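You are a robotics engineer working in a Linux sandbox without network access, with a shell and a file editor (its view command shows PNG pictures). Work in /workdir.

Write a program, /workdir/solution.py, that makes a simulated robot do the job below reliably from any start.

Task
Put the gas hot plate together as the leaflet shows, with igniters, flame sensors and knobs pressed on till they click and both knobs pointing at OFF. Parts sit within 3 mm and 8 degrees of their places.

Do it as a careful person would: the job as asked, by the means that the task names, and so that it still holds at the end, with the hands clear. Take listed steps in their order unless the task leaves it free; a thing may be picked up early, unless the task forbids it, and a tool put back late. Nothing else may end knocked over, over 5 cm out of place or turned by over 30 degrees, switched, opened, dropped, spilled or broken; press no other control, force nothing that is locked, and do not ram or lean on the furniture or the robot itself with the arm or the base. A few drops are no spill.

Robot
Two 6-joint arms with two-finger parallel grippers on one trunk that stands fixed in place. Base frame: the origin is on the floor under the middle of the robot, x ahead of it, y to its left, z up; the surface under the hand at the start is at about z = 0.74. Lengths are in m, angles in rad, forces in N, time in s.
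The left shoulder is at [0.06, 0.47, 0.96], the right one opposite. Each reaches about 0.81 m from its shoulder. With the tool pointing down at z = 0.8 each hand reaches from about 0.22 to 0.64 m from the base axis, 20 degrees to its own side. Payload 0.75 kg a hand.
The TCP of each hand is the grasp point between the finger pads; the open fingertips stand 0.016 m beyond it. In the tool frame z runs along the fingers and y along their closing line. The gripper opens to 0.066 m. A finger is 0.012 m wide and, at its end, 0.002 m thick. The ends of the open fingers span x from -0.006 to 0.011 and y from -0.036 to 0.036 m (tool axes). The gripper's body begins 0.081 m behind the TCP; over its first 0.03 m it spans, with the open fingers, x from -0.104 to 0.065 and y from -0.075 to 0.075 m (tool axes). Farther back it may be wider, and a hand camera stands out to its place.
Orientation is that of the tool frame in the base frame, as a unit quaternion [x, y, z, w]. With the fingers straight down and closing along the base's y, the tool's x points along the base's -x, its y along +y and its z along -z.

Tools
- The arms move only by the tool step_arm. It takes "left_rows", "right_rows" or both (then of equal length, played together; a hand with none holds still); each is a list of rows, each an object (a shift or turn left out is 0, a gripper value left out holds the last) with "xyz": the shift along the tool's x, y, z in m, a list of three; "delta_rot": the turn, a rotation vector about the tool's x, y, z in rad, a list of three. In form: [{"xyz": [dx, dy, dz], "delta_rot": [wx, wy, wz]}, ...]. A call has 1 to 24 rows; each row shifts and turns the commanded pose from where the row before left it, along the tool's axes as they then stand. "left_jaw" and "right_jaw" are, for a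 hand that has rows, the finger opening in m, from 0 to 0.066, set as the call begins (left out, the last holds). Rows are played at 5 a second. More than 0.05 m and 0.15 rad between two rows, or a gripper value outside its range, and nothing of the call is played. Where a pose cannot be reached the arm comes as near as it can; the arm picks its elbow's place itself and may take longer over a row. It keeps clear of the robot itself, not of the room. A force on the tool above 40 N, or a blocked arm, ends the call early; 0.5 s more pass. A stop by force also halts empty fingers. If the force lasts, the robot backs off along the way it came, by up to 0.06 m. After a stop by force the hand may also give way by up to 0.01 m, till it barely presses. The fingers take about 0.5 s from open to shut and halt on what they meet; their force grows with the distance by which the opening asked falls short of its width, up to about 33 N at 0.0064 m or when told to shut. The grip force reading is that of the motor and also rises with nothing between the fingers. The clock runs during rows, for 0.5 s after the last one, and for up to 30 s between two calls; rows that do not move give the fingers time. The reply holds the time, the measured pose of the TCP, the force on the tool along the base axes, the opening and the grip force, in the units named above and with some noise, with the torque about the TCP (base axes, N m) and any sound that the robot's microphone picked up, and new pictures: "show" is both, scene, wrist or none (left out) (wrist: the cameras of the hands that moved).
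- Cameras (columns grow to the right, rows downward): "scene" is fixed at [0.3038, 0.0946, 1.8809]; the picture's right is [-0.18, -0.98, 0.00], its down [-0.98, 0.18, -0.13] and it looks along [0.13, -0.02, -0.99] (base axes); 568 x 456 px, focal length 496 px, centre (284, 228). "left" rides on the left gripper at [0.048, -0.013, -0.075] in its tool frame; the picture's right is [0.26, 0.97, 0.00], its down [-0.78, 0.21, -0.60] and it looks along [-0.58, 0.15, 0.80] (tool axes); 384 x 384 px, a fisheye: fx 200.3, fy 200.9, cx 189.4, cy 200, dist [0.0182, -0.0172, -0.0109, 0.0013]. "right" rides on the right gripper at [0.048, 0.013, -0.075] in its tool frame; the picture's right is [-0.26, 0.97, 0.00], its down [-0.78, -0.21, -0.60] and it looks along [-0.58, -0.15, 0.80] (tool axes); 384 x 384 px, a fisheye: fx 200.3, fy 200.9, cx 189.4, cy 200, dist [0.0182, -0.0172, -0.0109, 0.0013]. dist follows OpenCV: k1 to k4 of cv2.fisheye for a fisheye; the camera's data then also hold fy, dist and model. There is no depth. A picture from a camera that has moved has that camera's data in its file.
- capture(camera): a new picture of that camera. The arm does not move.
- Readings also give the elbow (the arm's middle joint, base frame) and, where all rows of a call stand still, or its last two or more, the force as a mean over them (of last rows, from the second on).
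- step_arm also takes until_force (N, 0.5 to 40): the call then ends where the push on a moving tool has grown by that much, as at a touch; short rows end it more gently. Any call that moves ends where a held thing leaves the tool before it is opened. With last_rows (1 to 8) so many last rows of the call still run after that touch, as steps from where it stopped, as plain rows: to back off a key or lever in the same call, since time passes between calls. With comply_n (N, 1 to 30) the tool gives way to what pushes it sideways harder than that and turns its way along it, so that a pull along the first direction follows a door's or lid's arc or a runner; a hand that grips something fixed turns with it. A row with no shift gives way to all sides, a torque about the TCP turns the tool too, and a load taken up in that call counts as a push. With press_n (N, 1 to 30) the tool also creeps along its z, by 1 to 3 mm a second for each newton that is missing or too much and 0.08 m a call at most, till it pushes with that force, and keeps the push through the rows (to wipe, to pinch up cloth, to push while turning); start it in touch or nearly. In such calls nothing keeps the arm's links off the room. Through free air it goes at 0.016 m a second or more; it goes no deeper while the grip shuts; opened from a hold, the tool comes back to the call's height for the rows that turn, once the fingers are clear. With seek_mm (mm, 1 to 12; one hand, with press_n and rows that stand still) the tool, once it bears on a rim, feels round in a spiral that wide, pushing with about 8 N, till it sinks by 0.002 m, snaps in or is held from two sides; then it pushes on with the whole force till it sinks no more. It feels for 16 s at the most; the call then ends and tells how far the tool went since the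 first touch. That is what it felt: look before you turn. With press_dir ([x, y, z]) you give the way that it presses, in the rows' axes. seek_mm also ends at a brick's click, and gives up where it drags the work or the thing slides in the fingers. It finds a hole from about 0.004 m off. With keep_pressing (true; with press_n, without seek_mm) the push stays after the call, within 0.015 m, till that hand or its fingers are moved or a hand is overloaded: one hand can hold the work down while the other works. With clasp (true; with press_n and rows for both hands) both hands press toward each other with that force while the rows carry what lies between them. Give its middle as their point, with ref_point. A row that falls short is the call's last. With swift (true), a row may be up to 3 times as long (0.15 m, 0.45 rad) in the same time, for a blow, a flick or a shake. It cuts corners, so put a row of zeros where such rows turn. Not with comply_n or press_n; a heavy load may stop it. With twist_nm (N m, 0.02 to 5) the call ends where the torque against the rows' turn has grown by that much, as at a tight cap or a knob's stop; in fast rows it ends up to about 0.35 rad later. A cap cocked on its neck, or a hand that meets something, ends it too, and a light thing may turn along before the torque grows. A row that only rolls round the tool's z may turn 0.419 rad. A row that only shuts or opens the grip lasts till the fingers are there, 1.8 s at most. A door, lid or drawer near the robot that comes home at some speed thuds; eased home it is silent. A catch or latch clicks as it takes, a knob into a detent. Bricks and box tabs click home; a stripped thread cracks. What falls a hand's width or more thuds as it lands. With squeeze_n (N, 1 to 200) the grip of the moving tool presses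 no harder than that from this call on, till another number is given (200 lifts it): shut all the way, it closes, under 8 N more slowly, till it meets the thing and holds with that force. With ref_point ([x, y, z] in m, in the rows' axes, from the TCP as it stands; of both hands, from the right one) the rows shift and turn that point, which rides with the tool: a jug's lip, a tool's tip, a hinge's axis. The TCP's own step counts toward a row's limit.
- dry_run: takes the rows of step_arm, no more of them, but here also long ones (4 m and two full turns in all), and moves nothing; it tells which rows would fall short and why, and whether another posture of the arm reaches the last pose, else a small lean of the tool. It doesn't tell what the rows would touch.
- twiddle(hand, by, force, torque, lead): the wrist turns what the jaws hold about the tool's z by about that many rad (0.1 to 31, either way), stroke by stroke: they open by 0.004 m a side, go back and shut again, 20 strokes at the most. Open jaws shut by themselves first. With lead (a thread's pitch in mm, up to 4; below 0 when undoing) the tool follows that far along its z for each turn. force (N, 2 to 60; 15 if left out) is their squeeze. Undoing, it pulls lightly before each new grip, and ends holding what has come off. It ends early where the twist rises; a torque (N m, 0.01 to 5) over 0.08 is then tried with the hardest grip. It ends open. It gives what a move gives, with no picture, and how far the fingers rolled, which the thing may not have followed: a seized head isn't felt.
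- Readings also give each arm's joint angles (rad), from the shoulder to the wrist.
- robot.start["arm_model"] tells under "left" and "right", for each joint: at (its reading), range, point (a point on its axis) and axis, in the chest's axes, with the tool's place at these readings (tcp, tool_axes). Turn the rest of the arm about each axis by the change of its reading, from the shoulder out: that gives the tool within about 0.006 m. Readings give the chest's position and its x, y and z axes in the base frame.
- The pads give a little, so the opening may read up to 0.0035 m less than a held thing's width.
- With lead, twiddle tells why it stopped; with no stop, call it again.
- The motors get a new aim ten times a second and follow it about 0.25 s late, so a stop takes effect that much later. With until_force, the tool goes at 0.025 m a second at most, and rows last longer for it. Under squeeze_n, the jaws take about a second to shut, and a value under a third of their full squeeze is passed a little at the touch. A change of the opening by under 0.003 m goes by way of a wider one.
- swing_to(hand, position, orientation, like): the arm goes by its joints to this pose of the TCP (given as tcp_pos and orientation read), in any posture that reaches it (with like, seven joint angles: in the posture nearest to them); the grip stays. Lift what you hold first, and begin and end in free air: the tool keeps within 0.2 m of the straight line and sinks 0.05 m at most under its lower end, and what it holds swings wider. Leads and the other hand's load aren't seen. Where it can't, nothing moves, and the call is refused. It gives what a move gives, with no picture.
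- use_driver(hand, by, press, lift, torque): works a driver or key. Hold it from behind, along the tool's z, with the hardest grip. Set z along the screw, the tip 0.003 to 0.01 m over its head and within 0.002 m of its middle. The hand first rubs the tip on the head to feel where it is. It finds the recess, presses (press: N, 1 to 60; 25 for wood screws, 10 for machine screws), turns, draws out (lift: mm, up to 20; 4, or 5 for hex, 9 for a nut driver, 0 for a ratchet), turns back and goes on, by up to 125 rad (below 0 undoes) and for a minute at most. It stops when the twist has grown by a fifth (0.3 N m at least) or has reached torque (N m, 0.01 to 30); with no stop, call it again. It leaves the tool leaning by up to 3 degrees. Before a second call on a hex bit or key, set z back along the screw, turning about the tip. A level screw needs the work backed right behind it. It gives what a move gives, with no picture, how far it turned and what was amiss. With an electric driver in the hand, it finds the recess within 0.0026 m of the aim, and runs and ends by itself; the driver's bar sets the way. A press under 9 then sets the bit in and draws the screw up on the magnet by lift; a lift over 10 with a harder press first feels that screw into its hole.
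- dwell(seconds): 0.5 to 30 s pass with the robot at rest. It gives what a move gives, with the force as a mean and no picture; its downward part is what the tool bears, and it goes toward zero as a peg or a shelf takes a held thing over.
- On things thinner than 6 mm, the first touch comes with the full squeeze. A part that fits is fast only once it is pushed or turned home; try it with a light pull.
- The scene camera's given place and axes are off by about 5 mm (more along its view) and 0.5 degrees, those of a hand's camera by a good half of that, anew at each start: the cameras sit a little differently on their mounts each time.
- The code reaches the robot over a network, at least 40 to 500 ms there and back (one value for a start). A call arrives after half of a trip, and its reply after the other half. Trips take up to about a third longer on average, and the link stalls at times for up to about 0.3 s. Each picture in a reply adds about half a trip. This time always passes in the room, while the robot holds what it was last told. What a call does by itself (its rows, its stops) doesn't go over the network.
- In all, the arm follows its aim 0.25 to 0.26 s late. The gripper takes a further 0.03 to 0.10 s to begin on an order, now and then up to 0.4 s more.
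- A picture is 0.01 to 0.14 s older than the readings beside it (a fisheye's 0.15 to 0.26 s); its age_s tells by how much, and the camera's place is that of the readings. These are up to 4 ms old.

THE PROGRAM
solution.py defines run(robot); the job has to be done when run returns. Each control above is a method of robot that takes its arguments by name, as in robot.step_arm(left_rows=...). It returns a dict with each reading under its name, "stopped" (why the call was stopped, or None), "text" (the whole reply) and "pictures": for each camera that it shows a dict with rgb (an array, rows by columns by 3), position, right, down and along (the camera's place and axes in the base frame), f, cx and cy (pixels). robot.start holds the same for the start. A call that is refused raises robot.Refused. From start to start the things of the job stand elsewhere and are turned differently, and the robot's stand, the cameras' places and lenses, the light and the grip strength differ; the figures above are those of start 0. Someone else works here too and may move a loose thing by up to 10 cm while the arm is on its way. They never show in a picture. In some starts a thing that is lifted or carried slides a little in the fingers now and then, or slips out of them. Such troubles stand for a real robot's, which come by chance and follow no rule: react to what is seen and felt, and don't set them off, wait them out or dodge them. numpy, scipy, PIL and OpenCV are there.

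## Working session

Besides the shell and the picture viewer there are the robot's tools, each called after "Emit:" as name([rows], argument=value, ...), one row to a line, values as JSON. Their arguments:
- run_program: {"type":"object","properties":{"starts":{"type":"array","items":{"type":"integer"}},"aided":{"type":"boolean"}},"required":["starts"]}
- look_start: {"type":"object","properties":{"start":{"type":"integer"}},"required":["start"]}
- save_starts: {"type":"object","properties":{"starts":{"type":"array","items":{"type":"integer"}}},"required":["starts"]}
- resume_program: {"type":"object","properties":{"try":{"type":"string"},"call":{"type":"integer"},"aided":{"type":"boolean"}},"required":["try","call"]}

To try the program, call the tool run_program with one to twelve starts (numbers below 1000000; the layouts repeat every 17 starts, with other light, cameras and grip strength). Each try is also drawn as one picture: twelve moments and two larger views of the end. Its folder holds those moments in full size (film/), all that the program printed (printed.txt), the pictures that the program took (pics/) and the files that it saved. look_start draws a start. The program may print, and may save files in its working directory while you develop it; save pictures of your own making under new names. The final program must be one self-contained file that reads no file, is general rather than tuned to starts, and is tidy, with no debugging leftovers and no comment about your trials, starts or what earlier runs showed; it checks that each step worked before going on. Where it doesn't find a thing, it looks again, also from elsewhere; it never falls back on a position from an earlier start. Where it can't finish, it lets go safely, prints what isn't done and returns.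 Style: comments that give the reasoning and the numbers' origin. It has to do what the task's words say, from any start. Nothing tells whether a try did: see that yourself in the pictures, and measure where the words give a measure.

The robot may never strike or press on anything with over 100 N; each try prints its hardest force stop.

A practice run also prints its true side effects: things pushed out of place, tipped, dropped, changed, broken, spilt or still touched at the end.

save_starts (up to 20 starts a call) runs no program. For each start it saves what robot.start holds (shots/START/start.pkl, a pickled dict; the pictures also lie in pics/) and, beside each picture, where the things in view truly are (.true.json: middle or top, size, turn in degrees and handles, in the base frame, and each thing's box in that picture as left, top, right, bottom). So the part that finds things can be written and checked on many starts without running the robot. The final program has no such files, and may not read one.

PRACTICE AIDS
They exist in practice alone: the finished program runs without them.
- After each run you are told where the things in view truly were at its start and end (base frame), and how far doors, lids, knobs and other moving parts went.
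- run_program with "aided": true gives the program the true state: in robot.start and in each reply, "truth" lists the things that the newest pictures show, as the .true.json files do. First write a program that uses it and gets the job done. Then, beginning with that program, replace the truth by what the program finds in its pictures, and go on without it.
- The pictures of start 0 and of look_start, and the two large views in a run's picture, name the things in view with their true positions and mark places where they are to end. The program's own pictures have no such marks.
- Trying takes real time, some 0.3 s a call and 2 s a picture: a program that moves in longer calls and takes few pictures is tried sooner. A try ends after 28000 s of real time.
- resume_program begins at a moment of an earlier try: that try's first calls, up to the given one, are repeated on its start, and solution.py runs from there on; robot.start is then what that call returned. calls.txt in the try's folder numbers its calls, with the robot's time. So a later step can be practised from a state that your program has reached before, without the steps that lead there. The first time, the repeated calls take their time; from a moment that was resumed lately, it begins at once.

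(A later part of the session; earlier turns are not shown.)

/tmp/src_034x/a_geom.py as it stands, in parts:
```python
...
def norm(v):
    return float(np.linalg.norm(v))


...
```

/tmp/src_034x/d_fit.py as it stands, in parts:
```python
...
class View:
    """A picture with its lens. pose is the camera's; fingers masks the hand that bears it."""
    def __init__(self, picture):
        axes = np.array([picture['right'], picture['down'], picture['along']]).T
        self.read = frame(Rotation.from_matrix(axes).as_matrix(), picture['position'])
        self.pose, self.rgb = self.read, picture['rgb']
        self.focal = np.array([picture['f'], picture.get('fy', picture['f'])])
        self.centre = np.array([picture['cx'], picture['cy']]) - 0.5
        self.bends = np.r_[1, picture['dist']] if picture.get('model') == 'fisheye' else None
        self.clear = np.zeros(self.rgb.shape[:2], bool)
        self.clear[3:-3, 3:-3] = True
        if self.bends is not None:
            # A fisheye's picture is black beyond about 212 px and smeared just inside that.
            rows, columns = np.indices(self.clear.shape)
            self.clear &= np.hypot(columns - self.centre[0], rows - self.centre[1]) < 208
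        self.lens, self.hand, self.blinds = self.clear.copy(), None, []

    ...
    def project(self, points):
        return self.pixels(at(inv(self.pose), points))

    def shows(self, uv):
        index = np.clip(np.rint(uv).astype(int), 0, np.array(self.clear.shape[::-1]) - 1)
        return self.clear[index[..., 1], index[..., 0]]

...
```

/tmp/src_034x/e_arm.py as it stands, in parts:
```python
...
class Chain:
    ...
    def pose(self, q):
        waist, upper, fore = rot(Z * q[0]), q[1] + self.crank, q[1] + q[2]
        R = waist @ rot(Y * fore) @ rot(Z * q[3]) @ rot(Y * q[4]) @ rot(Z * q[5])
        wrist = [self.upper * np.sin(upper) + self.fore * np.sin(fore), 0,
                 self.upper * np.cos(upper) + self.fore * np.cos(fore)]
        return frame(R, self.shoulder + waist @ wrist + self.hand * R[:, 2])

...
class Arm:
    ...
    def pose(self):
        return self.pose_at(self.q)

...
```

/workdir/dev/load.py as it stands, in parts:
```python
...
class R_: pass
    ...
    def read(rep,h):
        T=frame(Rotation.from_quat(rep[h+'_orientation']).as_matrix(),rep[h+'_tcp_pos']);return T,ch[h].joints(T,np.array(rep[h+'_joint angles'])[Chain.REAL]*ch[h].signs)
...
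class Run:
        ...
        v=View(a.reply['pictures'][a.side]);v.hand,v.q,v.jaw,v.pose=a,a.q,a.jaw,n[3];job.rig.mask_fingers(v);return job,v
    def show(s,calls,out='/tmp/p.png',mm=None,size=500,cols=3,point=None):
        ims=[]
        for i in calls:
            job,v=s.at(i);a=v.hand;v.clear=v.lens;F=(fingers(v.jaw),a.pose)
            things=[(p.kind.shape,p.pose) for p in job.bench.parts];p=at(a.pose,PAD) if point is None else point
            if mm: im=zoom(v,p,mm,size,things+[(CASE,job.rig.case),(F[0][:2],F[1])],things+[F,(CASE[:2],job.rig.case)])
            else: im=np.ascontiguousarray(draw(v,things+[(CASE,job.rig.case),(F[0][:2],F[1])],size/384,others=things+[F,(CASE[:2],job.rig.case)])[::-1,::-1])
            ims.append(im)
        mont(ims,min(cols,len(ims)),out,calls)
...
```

Emit:
run_program(starts=[163,164,165,166,167,168,169,170,171,172,173,174])

```text
start 163: the program ran to its end; ended at 833 s after 408 calls; force stops 0; side effects: none; picture: runs/037_start163/film.png
truly, at the start (base frame, m): chrome drip ring middle [0.436, 0.299, 0.759], turned -98.0 degrees; large burner head middle [0.39, 0.17, 0.764], turned -90.0 degrees; large burner cap middle [0.409, -0.023, 0.759], turned -174.0 degrees; iron grate middle [0.645, 0.368, 0.779], turned 134.0 degrees; chrome drip ring middle [0.41, -0.27, 0.759], turned -90.0 degrees; small burner head middle [0.499, -0.449, 0.752], turned -6.0 degrees; small burner cap middle [0.351, 0.071, 0.759], turned 176.0 degrees; iron grate middle [0.649, -0.344, 0.779], turned 47.0 degrees; white igniter middle [0.318, -0.053, 0.745], turned -90.0 degrees; copper flame sensor middle [0.467, 0.426, 0.766], turned 135.0 degrees; burner knob middle [0.365, 0.42, 0.763], turned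 27.0 degrees; white igniter middle [0.339, -0.109, 0.766], turned -72.0 degrees; copper flame sensor middle [0.445, -0.352, 0.766], turned 77.0 degrees; burner knob middle [0.326, -0.414, 0.759], turned 30.0 degrees; hot plate case middle [0.555, 0.01, 0.791], turned -90.0 degrees; hot plate job board middle [0.5, 0.01, 0.748], turned -90.0 degrees
truly, at the end (base frame, m): chrome drip ring middle [0.567, 0.105, 0.821], turned -54.0 degrees; large burner head middle [0.567, 0.105, 0.832], turned -105.0 degrees; large burner cap middle [0.568, 0.105, 0.845], turned 171.0 degrees; iron grate middle [0.568, 0.105, 0.841], turned 90.0 degrees; chrome drip ring middle [0.566, -0.086, 0.821], turned -150.0 degrees; small burner head middle [0.566, -0.085, 0.832], turned 65.0 degrees; small burner cap middle [0.566, -0.085, 0.845], turned 159.0 degrees; iron grate middle [0.567, -0.085, 0.841], turned 90.0 degrees; white igniter middle [0.533, 0.105, 0.833], turned 123.0 degrees; burner knob middle [0.484, 0.04, 0.828], turned -90.0 degrees; white igniter middle [0.537, -0.085, 0.833], turned -72.0 degrees; burner knob middle [0.484, -0.02, 0.828], turned -88.0 degrees
drip ring: it is not where it was
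drip ring: it came down off centre
The hot plate is put together.

start 164: the program ran to its end; ended at 784 s after 396 calls; force stops 0; side effects: none; picture: runs/037_start164/film.png
truly, at the start (base frame, m): chrome drip ring middle [0.36, 0.24, 0.759], turned -90.0 degrees; large burner head middle [0.293, 0.116, 0.764], turned -54.0 degrees; large burner cap middle [0.29, -0.196, 0.759], turned -104.0 degrees; iron grate middle [0.586, 0.298, 0.779], turned 162.0 degrees; chrome drip ring middle [0.36, -0.32, 0.759], turned -90.0 degrees; small burner head middle [0.368, -0.186, 0.764], turned -170.0 degrees; small burner cap middle [0.34, 0.038, 0.759], turned -90.0 degrees; iron grate middle [0.56, -0.382, 0.779], turned -64.0 degrees; white igniter middle [0.384, 0.065, 0.766], turned 56.0 degrees; copper flame sensor middle [0.462, 0.364, 0.766], turned -96.0 degrees; burner knob middle [0.35, 0.355, 0.763], turned -115.0 degrees; white igniter middle [0.354, -0.04, 0.766], turned 96.0 degrees; copper flame sensor middle [0.416, -0.405, 0.766], turned -100.0 degrees; burner knob middle [0.329, -0.457, 0.763], turned -110.0 degrees; hot plate case middle [0.505, -0.04, 0.791], turned -90.0 degrees; hot plate job board middle [0.45, -0.04, 0.748], turned -90.0 degrees
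truly, at the end (base frame, m): chrome drip ring middle [0.516, 0.055, 0.821], turned -165.0 degrees; large burner head middle [0.516, 0.055, 0.832], turned -79.0 degrees; large burner cap middle [0.516, 0.054, 0.845], turned 31.0 degrees; iron grate middle [0.517, 0.054, 0.841], turned 90.0 degrees; chrome drip ring middle [0.516, -0.136, 0.821], turned -64.0 degrees; small burner head middle [0.516, -0.135, 0.832], turned -137.0 degrees; small burner cap middle [0.516, -0.135, 0.845], turned -106.0 degrees; iron grate middle [0.517, -0.134, 0.841], turned 1.0 degrees; white igniter middle [0.483, 0.055, 0.833], turned 26.0 degrees; burner knob middle [0.434, -0.01, 0.828], turned -89.0 degrees; white igniter middle [0.487, -0.135, 0.833], turned 79.0 degrees; copper flame sensor middle [0.547, -0.135, 0.834], turned -70.0 degrees; burner knob middle [0.434, -0.07, 0.828], turned -89.0 degrees
small cap: the case is not where it was
The hot plate is put together.

start 165: the program ran to its end; ended at 782 s after 346 calls; force stops 0; side effects: none; picture: runs/037_start165/film.png
truly, at the start (base frame, m): chrome drip ring middle [0.33, 0.344, 0.759], turned 75.0 degrees; large burner head middle [0.293, 0.209, 0.764], turned 153.0 degrees; large burner cap middle [0.306, 0.003, 0.759], turned -179.0 degrees; iron grate middle [0.554, 0.339, 0.779], turned -91.0 degrees; chrome drip ring middle [0.36, -0.22, 0.759], turned -90.0 degrees; small burner head middle [0.34, -0.1, 0.764], turned -90.0 degrees; small burner cap middle [0.34, 0.138, 0.759], turned -90.0 degrees; iron grate middle [0.55, -0.232, 0.779], turned -171.0 degrees; white igniter middle [0.38, 0.123, 0.766], turned -89.0 degrees; copper flame sensor middle [0.454, 0.37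, 0.766], turned 34.0 degrees; burner knob middle [0.303, 0.475, 0.763], turned -33.0 degrees; white igniter middle [0.369, 0.032, 0.766], turned -120.0 degrees; copper flame sensor middle [0.401, -0.36, 0.766], turned 41.0 degrees; burner knob middle [0.357, -0.36, 0.763], turned -151.0 degrees; hot plate case middle [0.505, 0.06, 0.791], turned -90.0 degrees; hot plate job board middle [0.45, 0.06, 0.748], turned -90.0 degrees
truly, at the end (base frame, m): chrome drip ring middle [0.518, 0.154, 0.821], turned 59.0 degrees; large burner head middle [0.517, 0.156, 0.832], turned 134.0 degrees; large burner cap middle [0.517, 0.156, 0.845], turned -164.0 degrees; iron grate middle [0.517, 0.155, 0.841], turned -91.0 degrees; chrome drip ring middle [0.517, -0.035, 0.821], turned -32.0 degrees; small burner head middle [0.516, -0.035, 0.832], turned -61.0 degrees; small burner cap middle [0.516, -0.035, 0.845], turned -104.0 degrees; iron grate middle [0.517, -0.035, 0.841], turned -180.0 degrees; white igniter middle [0.483, 0.155, 0.833], turned -119.0 degrees; copper flame sensor middle [0.551, 0.155, 0.834], turned 15.0 degrees; burner knob middle [0.434, 0.09, 0.828], turned -91.0 degrees; white igniter middle [0.487, -0.035, 0.833], turned -119.0 degrees; copper flame sensor middle [0.547, -0.035, 0.834], turned 130.0 degrees; burner knob middle [0.434, 0.03, 0.828], turned -90.0 degrees
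The hot plate is put together.

start 166: the program ran to its end; ended at 926 s after 426 calls; force stops 0; side effects: none; picture: runs/037_start166/film.png
truly, at the start (base frame, m): chrome drip ring middle [0.46, 0.29, 0.759], turned -90.0 degrees; large burner head middle [0.394, 0.16, 0.764], turned 5.0 degrees; large burner cap middle [0.44, -0.068, 0.759], turned -90.0 degrees; iron grate middle [0.651, 0.332, 0.779], turned 8.0 degrees; chrome drip ring middle [0.46, -0.27, 0.759], turned -90.0 degrees; small burner head middle [0.401, -0.133, 0.764], turned 94.0 degrees; small burner cap middle [0.44, 0.088, 0.759], turned -90.0 degrees; iron grate middle [0.68, -0.345, 0.779], turned 5.0 degrees; white igniter middle [0.397, 0.106, 0.766], turned 81.0 degrees; copper flame sensor middle [0.469, 0.406, 0.766], turned -31.0 degrees; burner knob middle [0.375, 0.396, 0.759], turned -75.0 degrees; white igniter middle [0.39, 0.0, 0.766], turned -46.0 degrees; burner knob middle [0.409, -0.386, 0.763], turned -29.0 degrees; hot plate job board middle [0.55, 0.01, 0.748], turned -90.0 degrees; hot plate case middle [0.605, 0.01, 0.791], turned -90.0 degrees
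truly, at the end (base frame, m): chrome drip ring middle [0.616, 0.106, 0.821], turned -30.0 degrees; large burner head middle [0.616, 0.105, 0.832], turned -27.0 degrees; large burner cap middle [0.616, 0.105, 0.845], turned -75.0 degrees; iron grate middle [0.618, 0.105, 0.841], turned 0.0 degrees; chrome drip ring middle [0.616, -0.087, 0.821], turned -165.0 degrees; small burner cap middle [0.616, -0.086, 0.845], turned -120.0 degrees; iron grate middle [0.617, -0.086, 0.841], turned 0.0 degrees; white igniter middle [0.583, 0.105, 0.833], turned 50.0 degrees; burner knob middle [0.534, 0.04, 0.828], turned -89.0 degrees; burner knob middle [0.534, -0.02, 0.828], turned -90.0 degrees
flame sensor: it slid off the pin
The hot plate is put together.

start 167: the program ran to its end; ended at 818 s after 413 calls; force stops 0; side effects: none; picture: runs/037_start167/film.png
truly, at the start (base frame, m): chrome drip ring middle [0.36, 0.29, 0.759], turned -90.0 degrees; large burner head middle [0.358, 0.106, 0.764], turned 5.0 degrees; large burner cap middle [0.34, -0.068, 0.759], turned -90.0 degrees; iron grate middle [0.585, 0.372, 0.779], turned -80.0 degrees; chrome drip ring middle [0.36, -0.27, 0.759], turned -90.0 degrees; small burner head middle [0.321, -0.138, 0.764], turned 47.0 degrees; small burner cap middle [0.314, 0.033, 0.759], turned -162.0 degrees; iron grate middle [0.582, -0.319, 0.779], turned -163.0 degrees; white igniter middle [0.363, 0.025, 0.766], turned -48.0 degrees; copper flame sensor middle [0.449, 0.341, 0.766], turned -73.0 degrees; burner knob middle [0.276, 0.421, 0.76], turned 38.0 degrees; white igniter middle [0.275, -0.083, 0.754], turned -8.0 degrees; copper flame sensor middle [0.417, -0.4, 0.766], turned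 -64.0 degrees; burner knob middle [0.282, -0.421, 0.759], turned 106.0 degrees; hot plate case middle [0.505, 0.01, 0.791], turned -90.0 degrees; hot plate job board middle [0.45, 0.01, 0.748], turned -90.0 degrees
truly, at the end (base frame, m): chrome drip ring middle [0.517, 0.105, 0.821], turned -122.0 degrees; large burner head middle [0.516, 0.105, 0.832], turned -24.0 degrees; large burner cap middle [0.516, 0.105, 0.845], turned -76.0 degrees; iron grate middle [0.517, 0.104, 0.841], turned -91.0 degrees; chrome drip ring middle [0.516, -0.085, 0.821], turned -116.0 degrees; small burner head middle [0.516, -0.085, 0.832], turned 30.0 degrees; small burner cap middle [0.516, -0.086, 0.845], turned 169.0 degrees; iron grate middle [0.517, -0.084, 0.841], turned -89.0 degrees; white igniter middle [0.483, 0.105, 0.833], turned -64.0 degrees; copper flame sensor middle [0.551, 0.105, 0.834], turned -133.0 degrees; burner knob middle [0.434, 0.04, 0.828], turned -90.0 degrees; white igniter middle [0.487, -0.085, 0.833], turned 7.0 degrees; burner knob middle [0.434, -0.02, 0.828], turned -90.0 degrees
drip ring: the way was cut short
The hot plate is put together.

start 168: the program ran to its end; ended at 893 s after 384 calls; force stops 0; side effects: none; picture: runs/037_start168/film.png
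truly, at the start (base frame, m): chrome drip ring middle [0.326, 0.293, 0.759], turned 175.0 degrees; large burner head middle [0.34, 0.17, 0.764], turned -90.0 degrees; large burner cap middle [0.33, -0.028, 0.759], turned -48.0 degrees; iron grate middle [0.549, 0.347, 0.779], turned -95.0 degrees; chrome drip ring middle [0.335, -0.294, 0.759], turned -34.0 degrees; small burner head middle [0.34, -0.15, 0.764], turned -90.0 degrees; small burner cap middle [0.306, 0.094, 0.759], turned -2.0 degrees; iron grate middle [0.603, -0.307, 0.779], turned -26.0 degrees; white igniter middle [0.296, 0.042, 0.766], turned 57.0 degrees; copper flame sensor middle [0.42, 0.393, 0.766], turned -7.0 degrees; burner knob middle [0.305, 0.419, 0.763], turned 89.0 degrees; white igniter middle [0.289, -0.094, 0.766], turned -172.0 degrees; copper flame sensor middle [0.361, -0.423, 0.754], turned 47.0 degrees; burner knob middle [0.276, -0.433, 0.751], turned -125.0 degrees; hot plate case middle [0.505, 0.01, 0.791], turned -90.0 degrees; hot plate job board middle [0.45, 0.01, 0.748], turned -90.0 degrees
truly, at the end (base frame, m): chrome drip ring middle [0.517, 0.106, 0.821], turned -156.0 degrees; large burner head middle [0.517, 0.105, 0.832], turned -74.0 degrees; large burner cap middle [0.517, 0.105, 0.845], turned -33.0 degrees; iron grate middle [0.517, 0.106, 0.841], turned -90.0 degrees; chrome drip ring middle [0.516, -0.084, 0.821], turned 28.0 degrees; small burner head middle [0.517, -0.085, 0.832], turned -58.0 degrees; small burner cap middle [0.516, -0.085, 0.845], turned -33.0 degrees; iron grate middle [0.518, -0.085, 0.841], turned 0.0 degrees; white igniter middle [0.483, 0.105, 0.833], turned 89.0 degrees; burner knob middle [0.434, 0.04, 0.828],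 turned -91.0 degrees; white igniter middle [0.487, -0.085, 0.833], turned 128.0 degrees; burner knob middle [0.434, -0.02, 0.828], turned -89.0 degrees
The hot plate is put together.

start 169: the program ran to its end; ended at 874 s after 426 calls; force stops 0; side effects: none; picture: runs/037_start169/film.png
truly, at the start (base frame, m): chrome drip ring middle [0.41, 0.24, 0.759], turned -90.0 degrees; large burner head middle [0.326, 0.056, 0.76], turned 156.0 degrees; large burner cap middle [0.39, -0.118, 0.759], turned -90.0 degrees; iron grate middle [0.603, 0.325, 0.779], turned -94.0 degrees; chrome drip ring middle [0.41, -0.32, 0.759], turned -90.0 degrees; small burner head middle [0.39, -0.2, 0.764], turned -90.0 degrees; small burner cap middle [0.323, -0.199, 0.753], turned -25.0 degrees; iron grate middle [0.58, -0.326, 0.779], turned -90.0 degrees; white igniter middle [0.313, -0.025, 0.754], turned -171.0 degrees; copper flame sensor middle [0.428, 0.375, 0.766], turned -84.0 degrees; burner knob middle [0.353, 0.38, 0.763], turned 139.0 degrees; white igniter middle [0.339, -0.139, 0.766], turned -115.0 degrees; copper flame sensor middle [0.467, -0.421, 0.766], turned 56.0 degrees; burner knob middle [0.343, -0.437, 0.763], turned 83.0 degrees; hot plate case middle [0.555, -0.04, 0.791], turned -90.0 degrees; hot plate job board middle [0.5, -0.04, 0.748], turned -90.0 degrees
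truly, at the end (base frame, m): chrome drip ring middle [0.566, 0.056, 0.821], turned -88.0 degrees; large burner head middle [0.567, 0.056, 0.832], turned -62.0 degrees; large burner cap middle [0.567, 0.056, 0.845], turned -99.0 degrees; iron grate middle [0.568, 0.055, 0.841], turned -90.0 degrees; chrome drip ring middle [0.567, -0.135, 0.821], turned -33.0 degrees; small burner head middle [0.566, -0.135, 0.832], turned -47.0 degrees; small burner cap middle [0.566, -0.134, 0.845], turned -153.0 degrees; iron grate middle [0.567, -0.134, 0.841], turned -90.0 degrees; white igniter middle [0.533, 0.055, 0.833], turned -128.0 degrees; burner knob middle [0.484, -0.01, 0.828], turned -87.0 degrees; white igniter middle [0.537, -0.135, 0.833], turned -152.0 degrees; copper flame sensor middle [0.597, -0.135, 0.834], turned 14.0 degrees; burner knob middle [0.484, -0.07, 0.828], turned -90.0 degrees
large cap: the way was cut short
large cap: the fingers met something
large cap: the way was cut short
grate: it came down off centre
The hot plate is put together.

start 170: the program ran to its end; ended at 970 s after 423 calls; force stops 0; side effects: none; picture: runs/037_start170/film.png
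truly, at the start (base frame, m): chrome drip ring middle [0.41, 0.29, 0.759], turned -90.0 degrees; large burner head middle [0.359, 0.16, 0.764], turned 162.0 degrees; large burner cap middle [0.367, -0.013, 0.759], turned -75.0 degrees; iron grate middle [0.654, 0.359, 0.779], turned -19.0 degrees; chrome drip ring middle [0.368, -0.272, 0.759], turned 38.0 degrees; small burner head middle [0.322, -0.146, 0.756], turned -89.0 degrees; small burner cap middle [0.378, 0.071, 0.759], turned -136.0 degrees; iron grate middle [0.633, -0.301, 0.779], turned 17.0 degrees; white igniter middle [0.311, 0.029, 0.754], turned 7.0 degrees; copper flame sensor middle [0.455, 0.412, 0.766], turned 25.0 degrees; burner knob middle [0.325, 0.389, 0.759], turned 97.0 degrees; white igniter middle [0.307, -0.04, 0.754], turned 81.0 degrees; copper flame sensor middle [0.522, -0.351, 0.766], turned -77.0 degrees; burner knob middle [0.419, -0.427, 0.758], turned -75.0 degrees; hot plate job board middle [0.5, 0.01, 0.748], turned -90.0 degrees; hot plate case middle [0.555, 0.01, 0.791], turned -90.0 degrees
truly, at the end (base frame, m): chrome drip ring middle [0.567, 0.106, 0.821], turned -24.0 degrees; large burner head middle [0.567, 0.105, 0.832], turned -137.0 degrees; large burner cap middle [0.566, 0.104, 0.845], turned -58.0 degrees; iron grate middle [0.567, 0.105, 0.841], turned -90.0 degrees; chrome drip ring middle [0.567, -0.086, 0.821], turned 96.0 degrees; small burner cap middle [0.566, -0.085, 0.845], turned -149.0 degrees; iron grate middle [0.567, -0.085, 0.841], turned 0.0 degrees; white igniter middle [0.533, 0.105, 0.833], turned 38.0 degrees; burner knob middle [0.484, 0.04, 0.828], turned -92.0 degrees; burner knob middle [0.484, -0.02, 0.828], turned -90.0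 degrees
igniter: its pose stays unclear
igniter: it slid off the pin
grate: the way was cut short
knob: it is not where it was
The hot plate is put together.

start 171: the program ran to its end; ended at 1014 s after 442 calls; force stops 0; side effects: none; picture: runs/037_start171/film.png
truly, at the start (base frame, m): chrome drip ring middle [0.41, 0.24, 0.759], turned -90.0 degrees; large burner head middle [0.336, 0.119, 0.764], turned 18.0 degrees; large burner cap middle [0.405, -0.126, 0.759], turned -173.0 degrees; iron grate middle [0.635, 0.276, 0.779], turned -147.0 degrees; chrome drip ring middle [0.41, -0.32, 0.759], turned -90.0 degrees; small burner head middle [0.324, -0.166, 0.757], turned 81.0 degrees; small burner cap middle [0.354, 0.01, 0.759], turned 144.0 degrees; iron grate middle [0.617, -0.336, 0.779], turned -114.0 degrees; white igniter middle [0.423, -0.024, 0.766], turned 12.0 degrees; copper flame sensor middle [0.468, 0.381, 0.766], turned 26.0 degrees; burner knob middle [0.366, 0.355, 0.763], turned -139.0 degrees; white igniter middle [0.319, -0.064, 0.745], turned -93.0 degrees; copper flame sensor middle [0.465, -0.478, 0.754], turned -163.0 degrees; burner knob middle [0.351, -0.438, 0.763], turned 129.0 degrees; hot plate job board middle [0.5, -0.04, 0.748], turned -90.0 degrees; hot plate case middle [0.555, -0.04, 0.791], turned -90.0 degrees
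truly, at the end (base frame, m): chrome drip ring middle [0.567, 0.055, 0.821], turned 179.0 degrees; large burner head middle [0.567, 0.055, 0.832], turned -26.0 degrees; large burner cap middle [0.567, 0.054, 0.845], turned -103.0 degrees; iron grate middle [0.568, 0.056, 0.841], turned -180.0 degrees; chrome drip ring middle [0.567, -0.135, 0.821], turned -126.0 degrees; small burner head middle [0.567, -0.135, 0.832], turned -105.0 degrees; small burner cap middle [0.566, -0.135, 0.845], turned 114.0 degrees; iron grate middle [0.568, -0.136, 0.841], turned -90.0 degrees; white igniter middle [0.533, 0.055, 0.833], turned -3.0 degrees; burner knob middle [0.484, -0.01, 0.828], turned -88.0 degrees; white igniter middle [0.537, -0.135, 0.833], turned 101.0 degrees; copper flame sensor middle [0.597, -0.135, 0.834], turned 122.0 degrees; burner knob middle [0.484, -0.07, 0.828], turned -90.0 degrees
drip ring: it came down off centre
drip ring: it does not sit right
large cap: it is not where it was
The hot plate is put together.

start 172: the program ran to its end; ended at 769 s after 362 calls; force stops 0; side effects: none; picture: runs/037_start172/film.png
truly, at the start (base frame, m): chrome drip ring middle [0.331, 0.245, 0.759], turned 92.0 degrees; large burner head middle [0.363, 0.135, 0.764], turned -5.0 degrees; large burner cap middle [0.357, -0.102, 0.759], turned 41.0 degrees; iron grate middle [0.53, 0.246, 0.779], turned -90.0 degrees; chrome drip ring middle [0.36, -0.32, 0.759], turned -90.0 degrees; small burner head middle [0.34, -0.2, 0.764], turned -90.0 degrees; small burner cap middle [0.311, 0.031, 0.759], turned 167.0 degrees; iron grate middle [0.612, -0.361, 0.779], turned -169.0 degrees; white igniter middle [0.384, 0.024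, 0.766], turned 172.0 degrees; copper flame sensor middle [0.421, 0.302, 0.766], turned -62.0 degrees; burner knob middle [0.321, 0.358, 0.763], turned -27.0 degrees; white igniter middle [0.293, -0.1, 0.766], turned 26.0 degrees; copper flame sensor middle [0.482, -0.441, 0.766], turned -63.0 degrees; burner knob middle [0.319, -0.433, 0.763], turned -30.0 degrees; hot plate case middle [0.505, -0.04, 0.791], turned -90.0 degrees; hot plate job board middle [0.45, -0.04, 0.748], turned -90.0 degrees
truly, at the end (base frame, m): chrome drip ring middle [0.516, 0.055, 0.821], turned 15.0 degrees; large burner head middle [0.517, 0.054, 0.832], turned -48.0 degrees; large burner cap middle [0.517, 0.054, 0.845], turned 27.0 degrees; iron grate middle [0.517, 0.056, 0.841], turned -90.0 degrees; chrome drip ring middle [0.516, -0.135, 0.821], turned -74.0 degrees; small burner head middle [0.517, -0.135, 0.832], turned -74.0 degrees; small burner cap middle [0.516, -0.135, 0.845], turned 136.0 degrees; iron grate middle [0.518, -0.136, 0.841], turned 180.0 degrees; white igniter middle [0.483, 0.055, 0.833], turned 142.0 degrees; burner knob middle [0.434, -0.01, 0.828], turned -89.0 degrees; white igniter middle [0.487, -0.135, 0.833], turned -18.0 degrees; copper flame sensor middle [0.547, -0.135, 0.834], turned -48.0 degrees; burner knob middle [0.434, -0.07, 0.828], turned -88.0 degrees
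drip ring: it came down off centre
The hot plate is put together.

start 173: the program ran to its end; ended at 1135 s after 502 calls; force stops 0; side effects: none; picture: runs/037_start173/film.png
truly, at the start (base frame, m): chrome drip ring middle [0.36, 0.29, 0.759], turned -90.0 degrees; large burner head middle [0.354, 0.155, 0.764], turned 77.0 degrees; large burner cap middle [0.34, -0.068, 0.759], turned -90.0 degrees; iron grate middle [0.576, 0.326, 0.779], turned 107.0 degrees; chrome drip ring middle [0.36, -0.27, 0.759], turned -90.0 degrees; small burner head middle [0.465, -0.35, 0.764], turned -84.0 degrees; small burner cap middle [0.276, 0.037, 0.755], turned -101.0 degrees; iron grate middle [0.61, -0.333, 0.779], turned -151.0 degrees; white igniter middle [0.346, 0.073, 0.766], turned 11.0 degrees; copper flame sensor middle [0.438, 0.396, 0.766], turned -123.0 degrees; burner knob middle [0.336, 0.399, 0.763], turned -72.0 degrees; white igniter middle [0.297, -0.011, 0.766], turned -164.0 degrees; copper flame sensor middle [0.403, -0.397, 0.766], turned -149.0 degrees; burner knob middle [0.288, -0.373, 0.763], turned -74.0 degrees; hot plate case middle [0.505, 0.01, 0.791], turned -90.0 degrees; hot plate job board middle [0.45, 0.01, 0.748], turned -90.0 degrees
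truly, at the end (base frame, m): chrome drip ring middle [0.516, 0.106, 0.821], turned -73.0 degrees; large burner head middle [0.517, 0.106, 0.832], turned 49.0 degrees; large burner cap middle [0.516, 0.106, 0.845], turned -90.0 degrees; iron grate middle [0.517, 0.105, 0.841], turned 89.0 degrees; chrome drip ring middle [0.516, -0.086, 0.821], turned -24.0 degrees; small burner head middle [0.517, -0.084, 0.832], turned -101.0 degrees; small burner cap middle [0.516, -0.084, 0.845], turned 92.0 degrees; iron grate middle [0.517, -0.085, 0.841], turned -90.0 degrees; white igniter middle [0.483, 0.105, 0.833], turned 26.0 degrees; copper flame sensor middle [0.551, 0.105, 0.834], turned 161.0 degrees; burner knob middle [0.434, 0.04, 0.828], turned -91.0 degrees; white igniter middle [0.487, -0.085, 0.833], turned 151.0 degrees; burner knob middle [0.434, -0.02, 0.828], turned -92.0 degrees
flame sensor: the fingers met something
flame sensor: it slid off the pin
flame sensor: it did not click
drip ring: the way was cut short
The hot plate is put together.

start 174: the program ran to its end; ended at 831 s after 400 calls; force stops 0; side effects: none; picture: runs/037_start174/film.png
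truly, at the start (base frame, m): chrome drip ring middle [0.36, 0.29, 0.759], turned -90.0 degrees; large burner head middle [0.34, 0.17, 0.764], turned -90.0 degrees; large burner cap middle [0.34, -0.068, 0.759], turned -90.0 degrees; iron grate middle [0.586, 0.347, 0.779], turned -150.0 degrees; chrome drip ring middle [0.411, -0.258, 0.759], turned 179.0 degrees; small burner head middle [0.41, -0.367, 0.764], turned -4.0 degrees; small burner cap middle [0.286, 0.045, 0.759], turned -46.0 degrees; iron grate middle [0.61, -0.296, 0.779], turned 163.0 degrees; white igniter middle [0.355, 0.091, 0.766], turned 162.0 degrees; burner knob middle [0.397, 0.395, 0.763], turned 144.0 degrees; white igniter middle [0.38, 0.003, 0.766], turned 73.0 degrees; copper flame sensor middle [0.496, -0.404, 0.766], turned 28.0 degrees; burner knob middle [0.289, -0.383, 0.763], turned -106.0 degrees; hot plate case middle [0.505, 0.01, 0.791], turned -90.0 degrees; hot plate job board middle [0.45, 0.01, 0.748], turned -90.0 degrees
truly, at the end (base frame, m): chrome drip ring middle [0.517, 0.105, 0.821], turned -68.0 degrees; large burner head middle [0.517, 0.105, 0.832], turned -89.0 degrees; large burner cap middle [0.517, 0.105, 0.845], turned -76.0 degrees; iron grate middle [0.517, 0.105, 0.841], turned 180.0 degrees; chrome drip ring middle [0.517, -0.086, 0.821], turned 160.0 degrees; small burner head middle [0.516, -0.085, 0.832], turned 71.0 degrees; small burner cap middle [0.516, -0.086, 0.845], turned -90.0 degrees; iron grate middle [0.517, -0.085, 0.841], turned -180.0 degrees; white igniter middle [0.483, 0.105, 0.833], turned 162.0 degrees; burner knob middle [0.434, 0.04, 0.828], turned -91.0 degrees; white igniter middle [0.487, -0.085, 0.833], turned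 89.0 degrees; burner knob middle [0.434, -0.02, 0.828], turned -88.0 degrees
The hot plate is put together.
```

View /workdir/runs/037_start170/film.png

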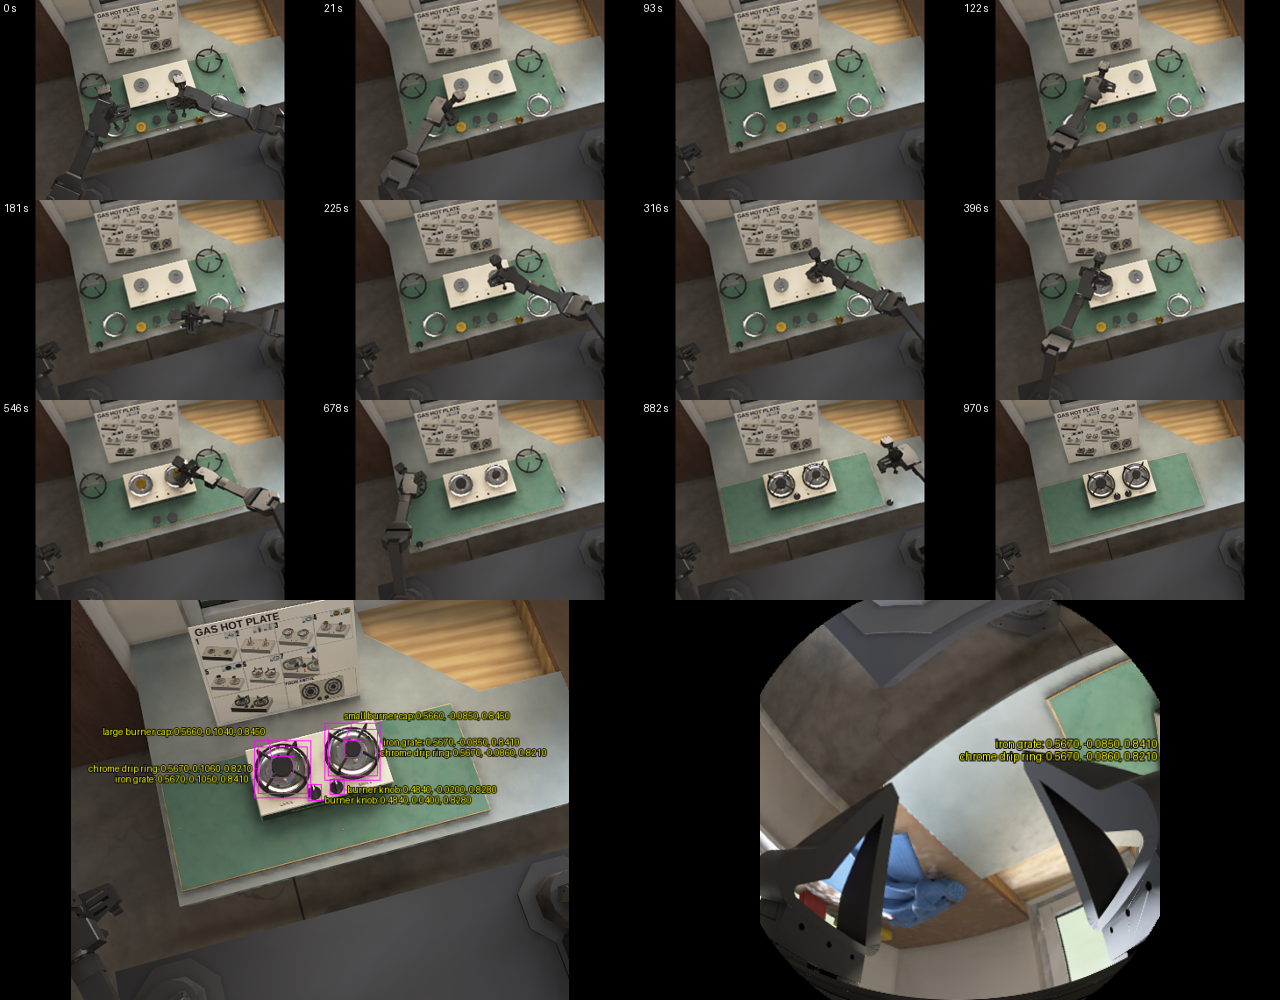

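```bash
cd /workdir; ls runs/037_start170 runs/037_start170/film; ls runs/037_start170/pics | tail -12; ls runs/037_start170/pics | wc -l
```

```text
runs/037_start170:
calls.txt
film
film.png
pics
printed.txt
solution.py

runs/037_start170/film:
00_0s.png
01_21s.png
02_93s.png
03_122s.png
04_181s.png
05_225s.png
06_316s.png
07_396s.png
08_546s.png
09_678s.png
10_882s.png
11_970s.png
453_right.json
453_right.png
459_right.json
459_right.png
465_left.json
465_left.png
466_left.json
466_left.png
470_right.json
470_right.png
471_right.json
471_right.png
262
```

```bash
cd /workdir; python3 - <<'E'
import glob,json,cv2,numpy as np
exec(open('src/a_geom.py').read()+open('src/b_solids.py').read()+open('src/c1_shapes.py').read()+open('src/c2_parts.py').read()+open('src/d_fit.py').read())
case={163:(.555,.01),164:(.505,-.04),165:(.505,.06),166:(.605,.01),167:(.505,.01),168:(.505,.01),169:(.555,-.04),170:(.555,.01),171:(.555,-.04),172:(.505,-.04),173:(.505,.01),174:(.505,.01)}
tiles=[]
for s,(x,y) in case.items():
    fs=sorted(glob.glob(f'runs/037_start{s}/pics/*.png'))[-4:]
    row=[]
    for k,f in enumerate(fs):
        j=json.load(open(f[:-4]+'.json'));im=cv2.imread(f);j['rgb']=im
        v=View(j);p=np.array([x+.012,y+(.095 if 'left' in f else -.095),.835]);u=v.project(p)
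        r=0.062/np.linalg.norm(p-v.pose[:3,3])*200
        M=np.array([[78/r,0,78-u[0]*78/r],[0,78/r,78-u[1]*78/r]])
        t=cv2.warpAffine(im,M,(156,156),flags=cv2.INTER_CUBIC)
        if k==0: cv2.putText(t,str(s),(2,14),0,.5,(0,255,255),1)
        row.append(t)
    tiles.append(np.hstack(row))
cv2.imwrite('/tmp/p.png',np.vstack([np.hstack(tiles[i:i+2]) for i in range(0,12,2)]))
E
```

```text
(no output)
```

View /tmp/p.png

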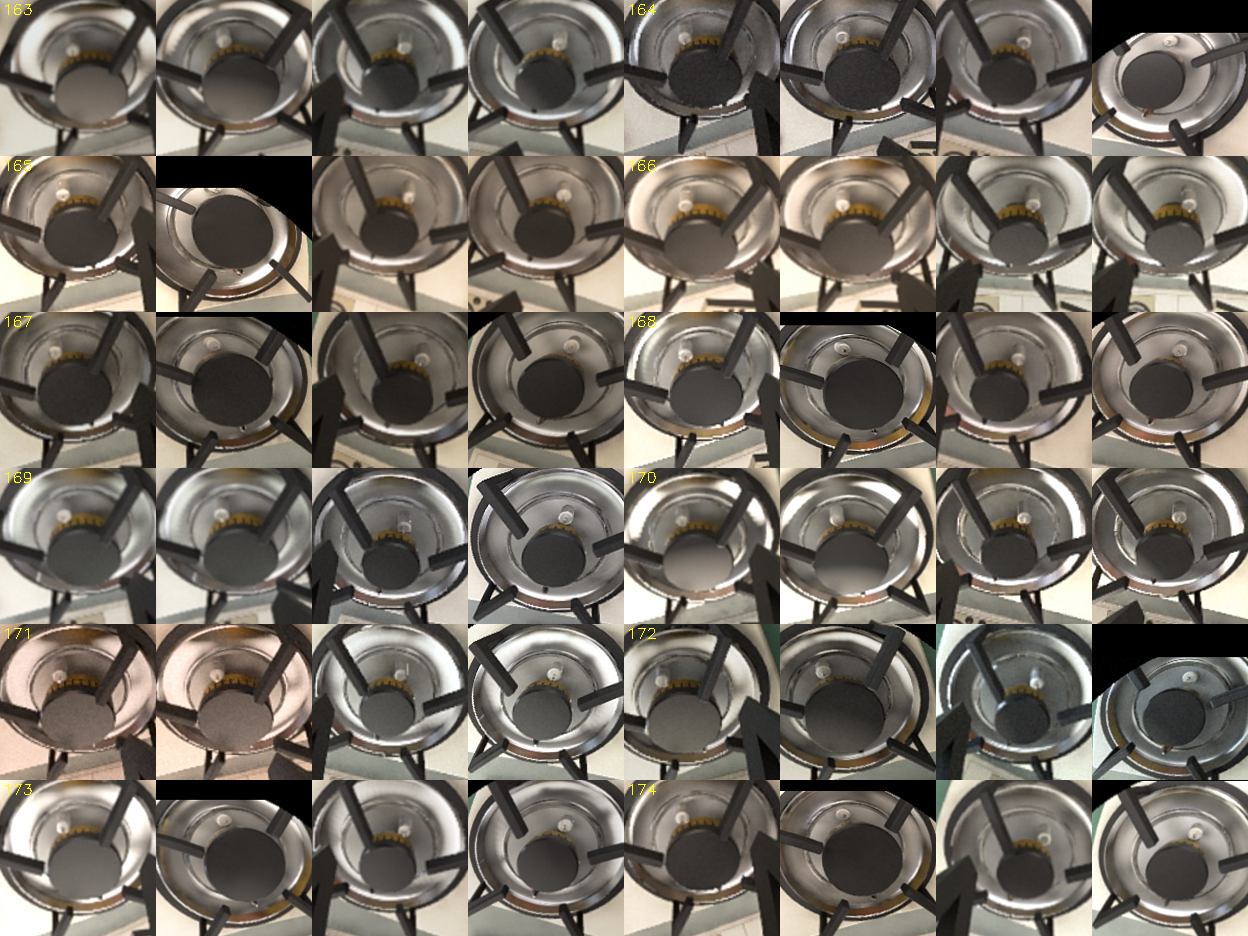

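```bash
cd /workdir; export OMP_NUM_THREADS=1 OPENBLAS_NUM_THREADS=1; python3 - <<'E'
import glob,json,cv2,numpy as np
exec(open('src/a_geom.py').read()+open('src/b_solids.py').read()+open('src/c1_shapes.py').read()+open('src/c2_parts.py').read()+open('src/d_fit.py').read())
case={163:(.555,.01),164:(.505,-.04),165:(.505,.06),166:(.605,.01),167:(.505,.01),168:(.505,.01),169:(.555,-.04),170:(.555,.01),171:(.555,-.04),172:(.505,-.04),173:(.505,.01),174:(.505,.01)}
tiles=[]
for s,(x,y) in case.items():
    fs=[f for f in sorted(glob.glob(f'runs/037_start{s}/pics/*.png')) if 'scene' not in f]
    J=[json.load(open(f[:-4]+'.json')) for f in fs]
    for side,dy,dx in (('left',.095,.046),('right',-.095,.042)):
        p=np.array([x+dx,y+dy,.83]);c=np.array([x+.012,y+dy,.83])
        # visits of a hand to this burner; the last picture of a visit is taken after the release
        near=[i for i,j in enumerate(J) if np.linalg.norm(np.array(j['position'])[:2]-c[:2])<.13 and j['position'][2]<1.01]
        best=None
        for i in near:
            im=cv2.imread(fs[i]);j=dict(J[i],rgb=im);v=View(j);u=v.project(p)
            if not v.shows(u): continue
            r=0.04/np.linalg.norm(p-v.pose[:3,3])*200
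            t=cv2.warpAffine(im,np.array([[78/r,0,78-u[0]*78/r],[0,78/r,78-u[1]*78/r]]),(156,156),flags=cv2.INTER_CUBIC)
            L=np.log(cv2.GaussianBlur(t,(0,0),1.5).astype(float)+8);L-=np.median(L.reshape(-1,3),0)-np.median(L)
            rg,gb=L[...,2]-L[...,1],L[...,1]-L[...,0]
            n=((rg>.2)&(gb<1.3*rg)&(gb>.05))[45:111,45:111].sum()
            if n>110: best=t,i
        t=best[0] if best else np.zeros((156,156,3),np.uint8)
        cv2.putText(t,f"{s}{side[0]} {best and best[1]}/{len(fs)}",(2,14),0,.45,(0,255,255),1);tiles.append(t)
cv2.imwrite('/tmp/p.png',np.vstack([np.hstack(tiles[i:i+8]) for i in range(0,24,8)]))
E
```

```text
(no output)
```

View /tmp/p.png

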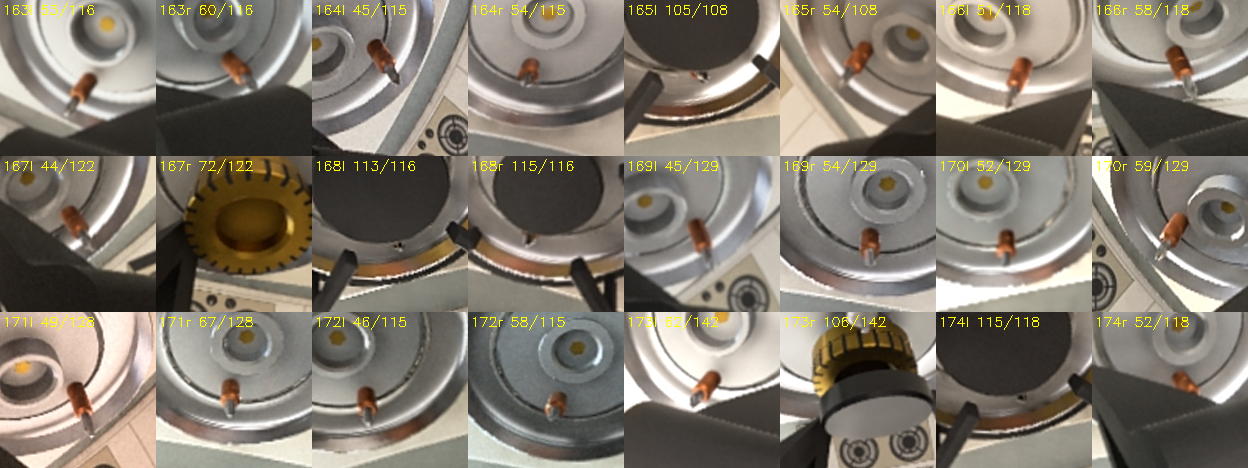

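```bash
cd /workdir; cmp solution.py runs/037_start174/solution.py && echo same; cat runs/037_start1{67,69,70,73}/printed.txt; grep -v -E "^[0-9]+ [0-9.]+ s [a-z_]+$" runs/037_start1{63,64,65,66,67,68,69,70,71,72,73,74}/calls.txt | cut -c1-200 | grep -i -v "sank and bears" | head -40
```

```text
same
drip ring: the way was cut short
The hot plate is put together.
large cap: the way was cut short
large cap: the fingers met something
large cap: the way was cut short
grate: it came down off centre
The hot plate is put together.
igniter: its pose stays unclear
igniter: it slid off the pin
grate: the way was cut short
knob: it is not where it was
The hot plate is put together.
flame sensor: the fingers met something
flame sensor: it slid off the pin
flame sensor: it did not click
drip ring: the way was cut short
The hot plate is put together.
```

```bash
cd /workdir; python3 - <<'E'
import glob,json,cv2,numpy as np,os
rows=[]
for s in (167,169,170,173):
    fs=[f for f in sorted(glob.glob(f'runs/037_start{s}/pics/*.png')) if 'scene' not in f]
    z=[json.load(open(f[:-4]+'.json'))['position'][2] for f in fs];n=[int(os.path.basename(f)[:3]) for f in fs]
    i=14
    while i<len(fs)-3:
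        if n[i+3]-n[i]<=4 and min(z[i:i+4])>.975:
            print(s,n[i:i+4]);t=[cv2.resize(cv2.imread(f),(200,200),interpolation=cv2.INTER_AREA) for f in (fs[i-1],fs[i],fs[i+2])]
            cv2.putText(t[0],f'{s} {n[i]}',(2,14),0,.5,(0,255,255),1);rows.append(np.hstack(t));i+=4
        else: i+=1
while len(rows)%2: rows.append(rows[0]*0)
cv2.imwrite('/tmp/p.png',np.vstack([np.hstack(rows[i:i+2]) for i in range(0,len(rows),2)]))
E
```

```text
167 [190, 191, 192, 193]
169 [263, 264, 266, 267]
169 [301, 302, 303, 304]
170 [349, 350, 351, 352]
170 [432, 433, 434, 436]
173 [270, 271, 272, 273]
```

View /tmp/p.png

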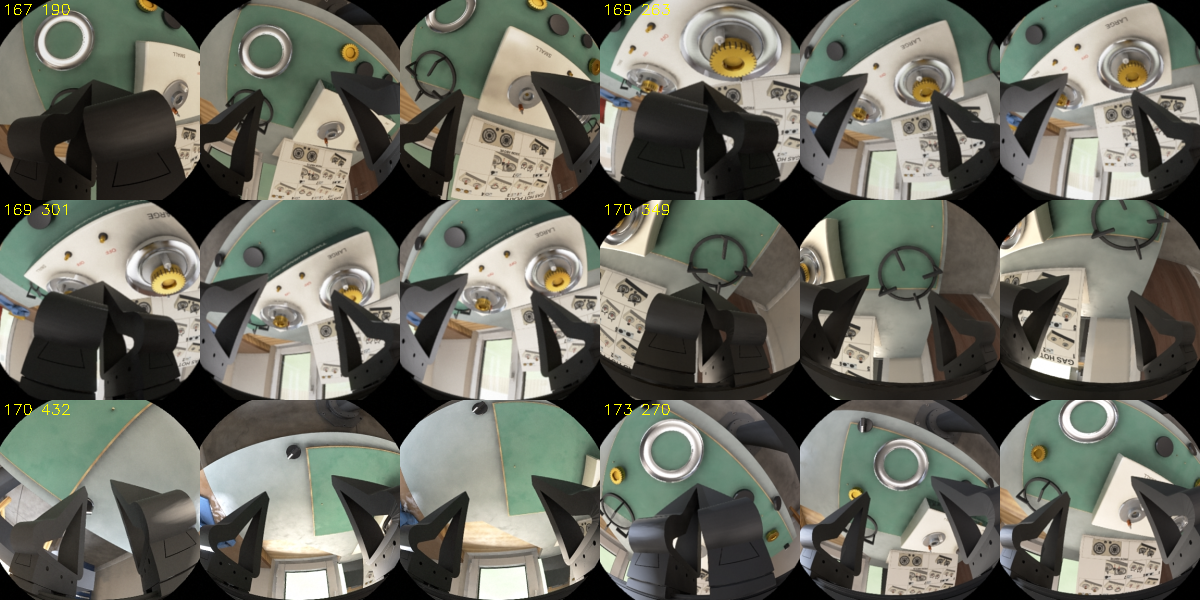

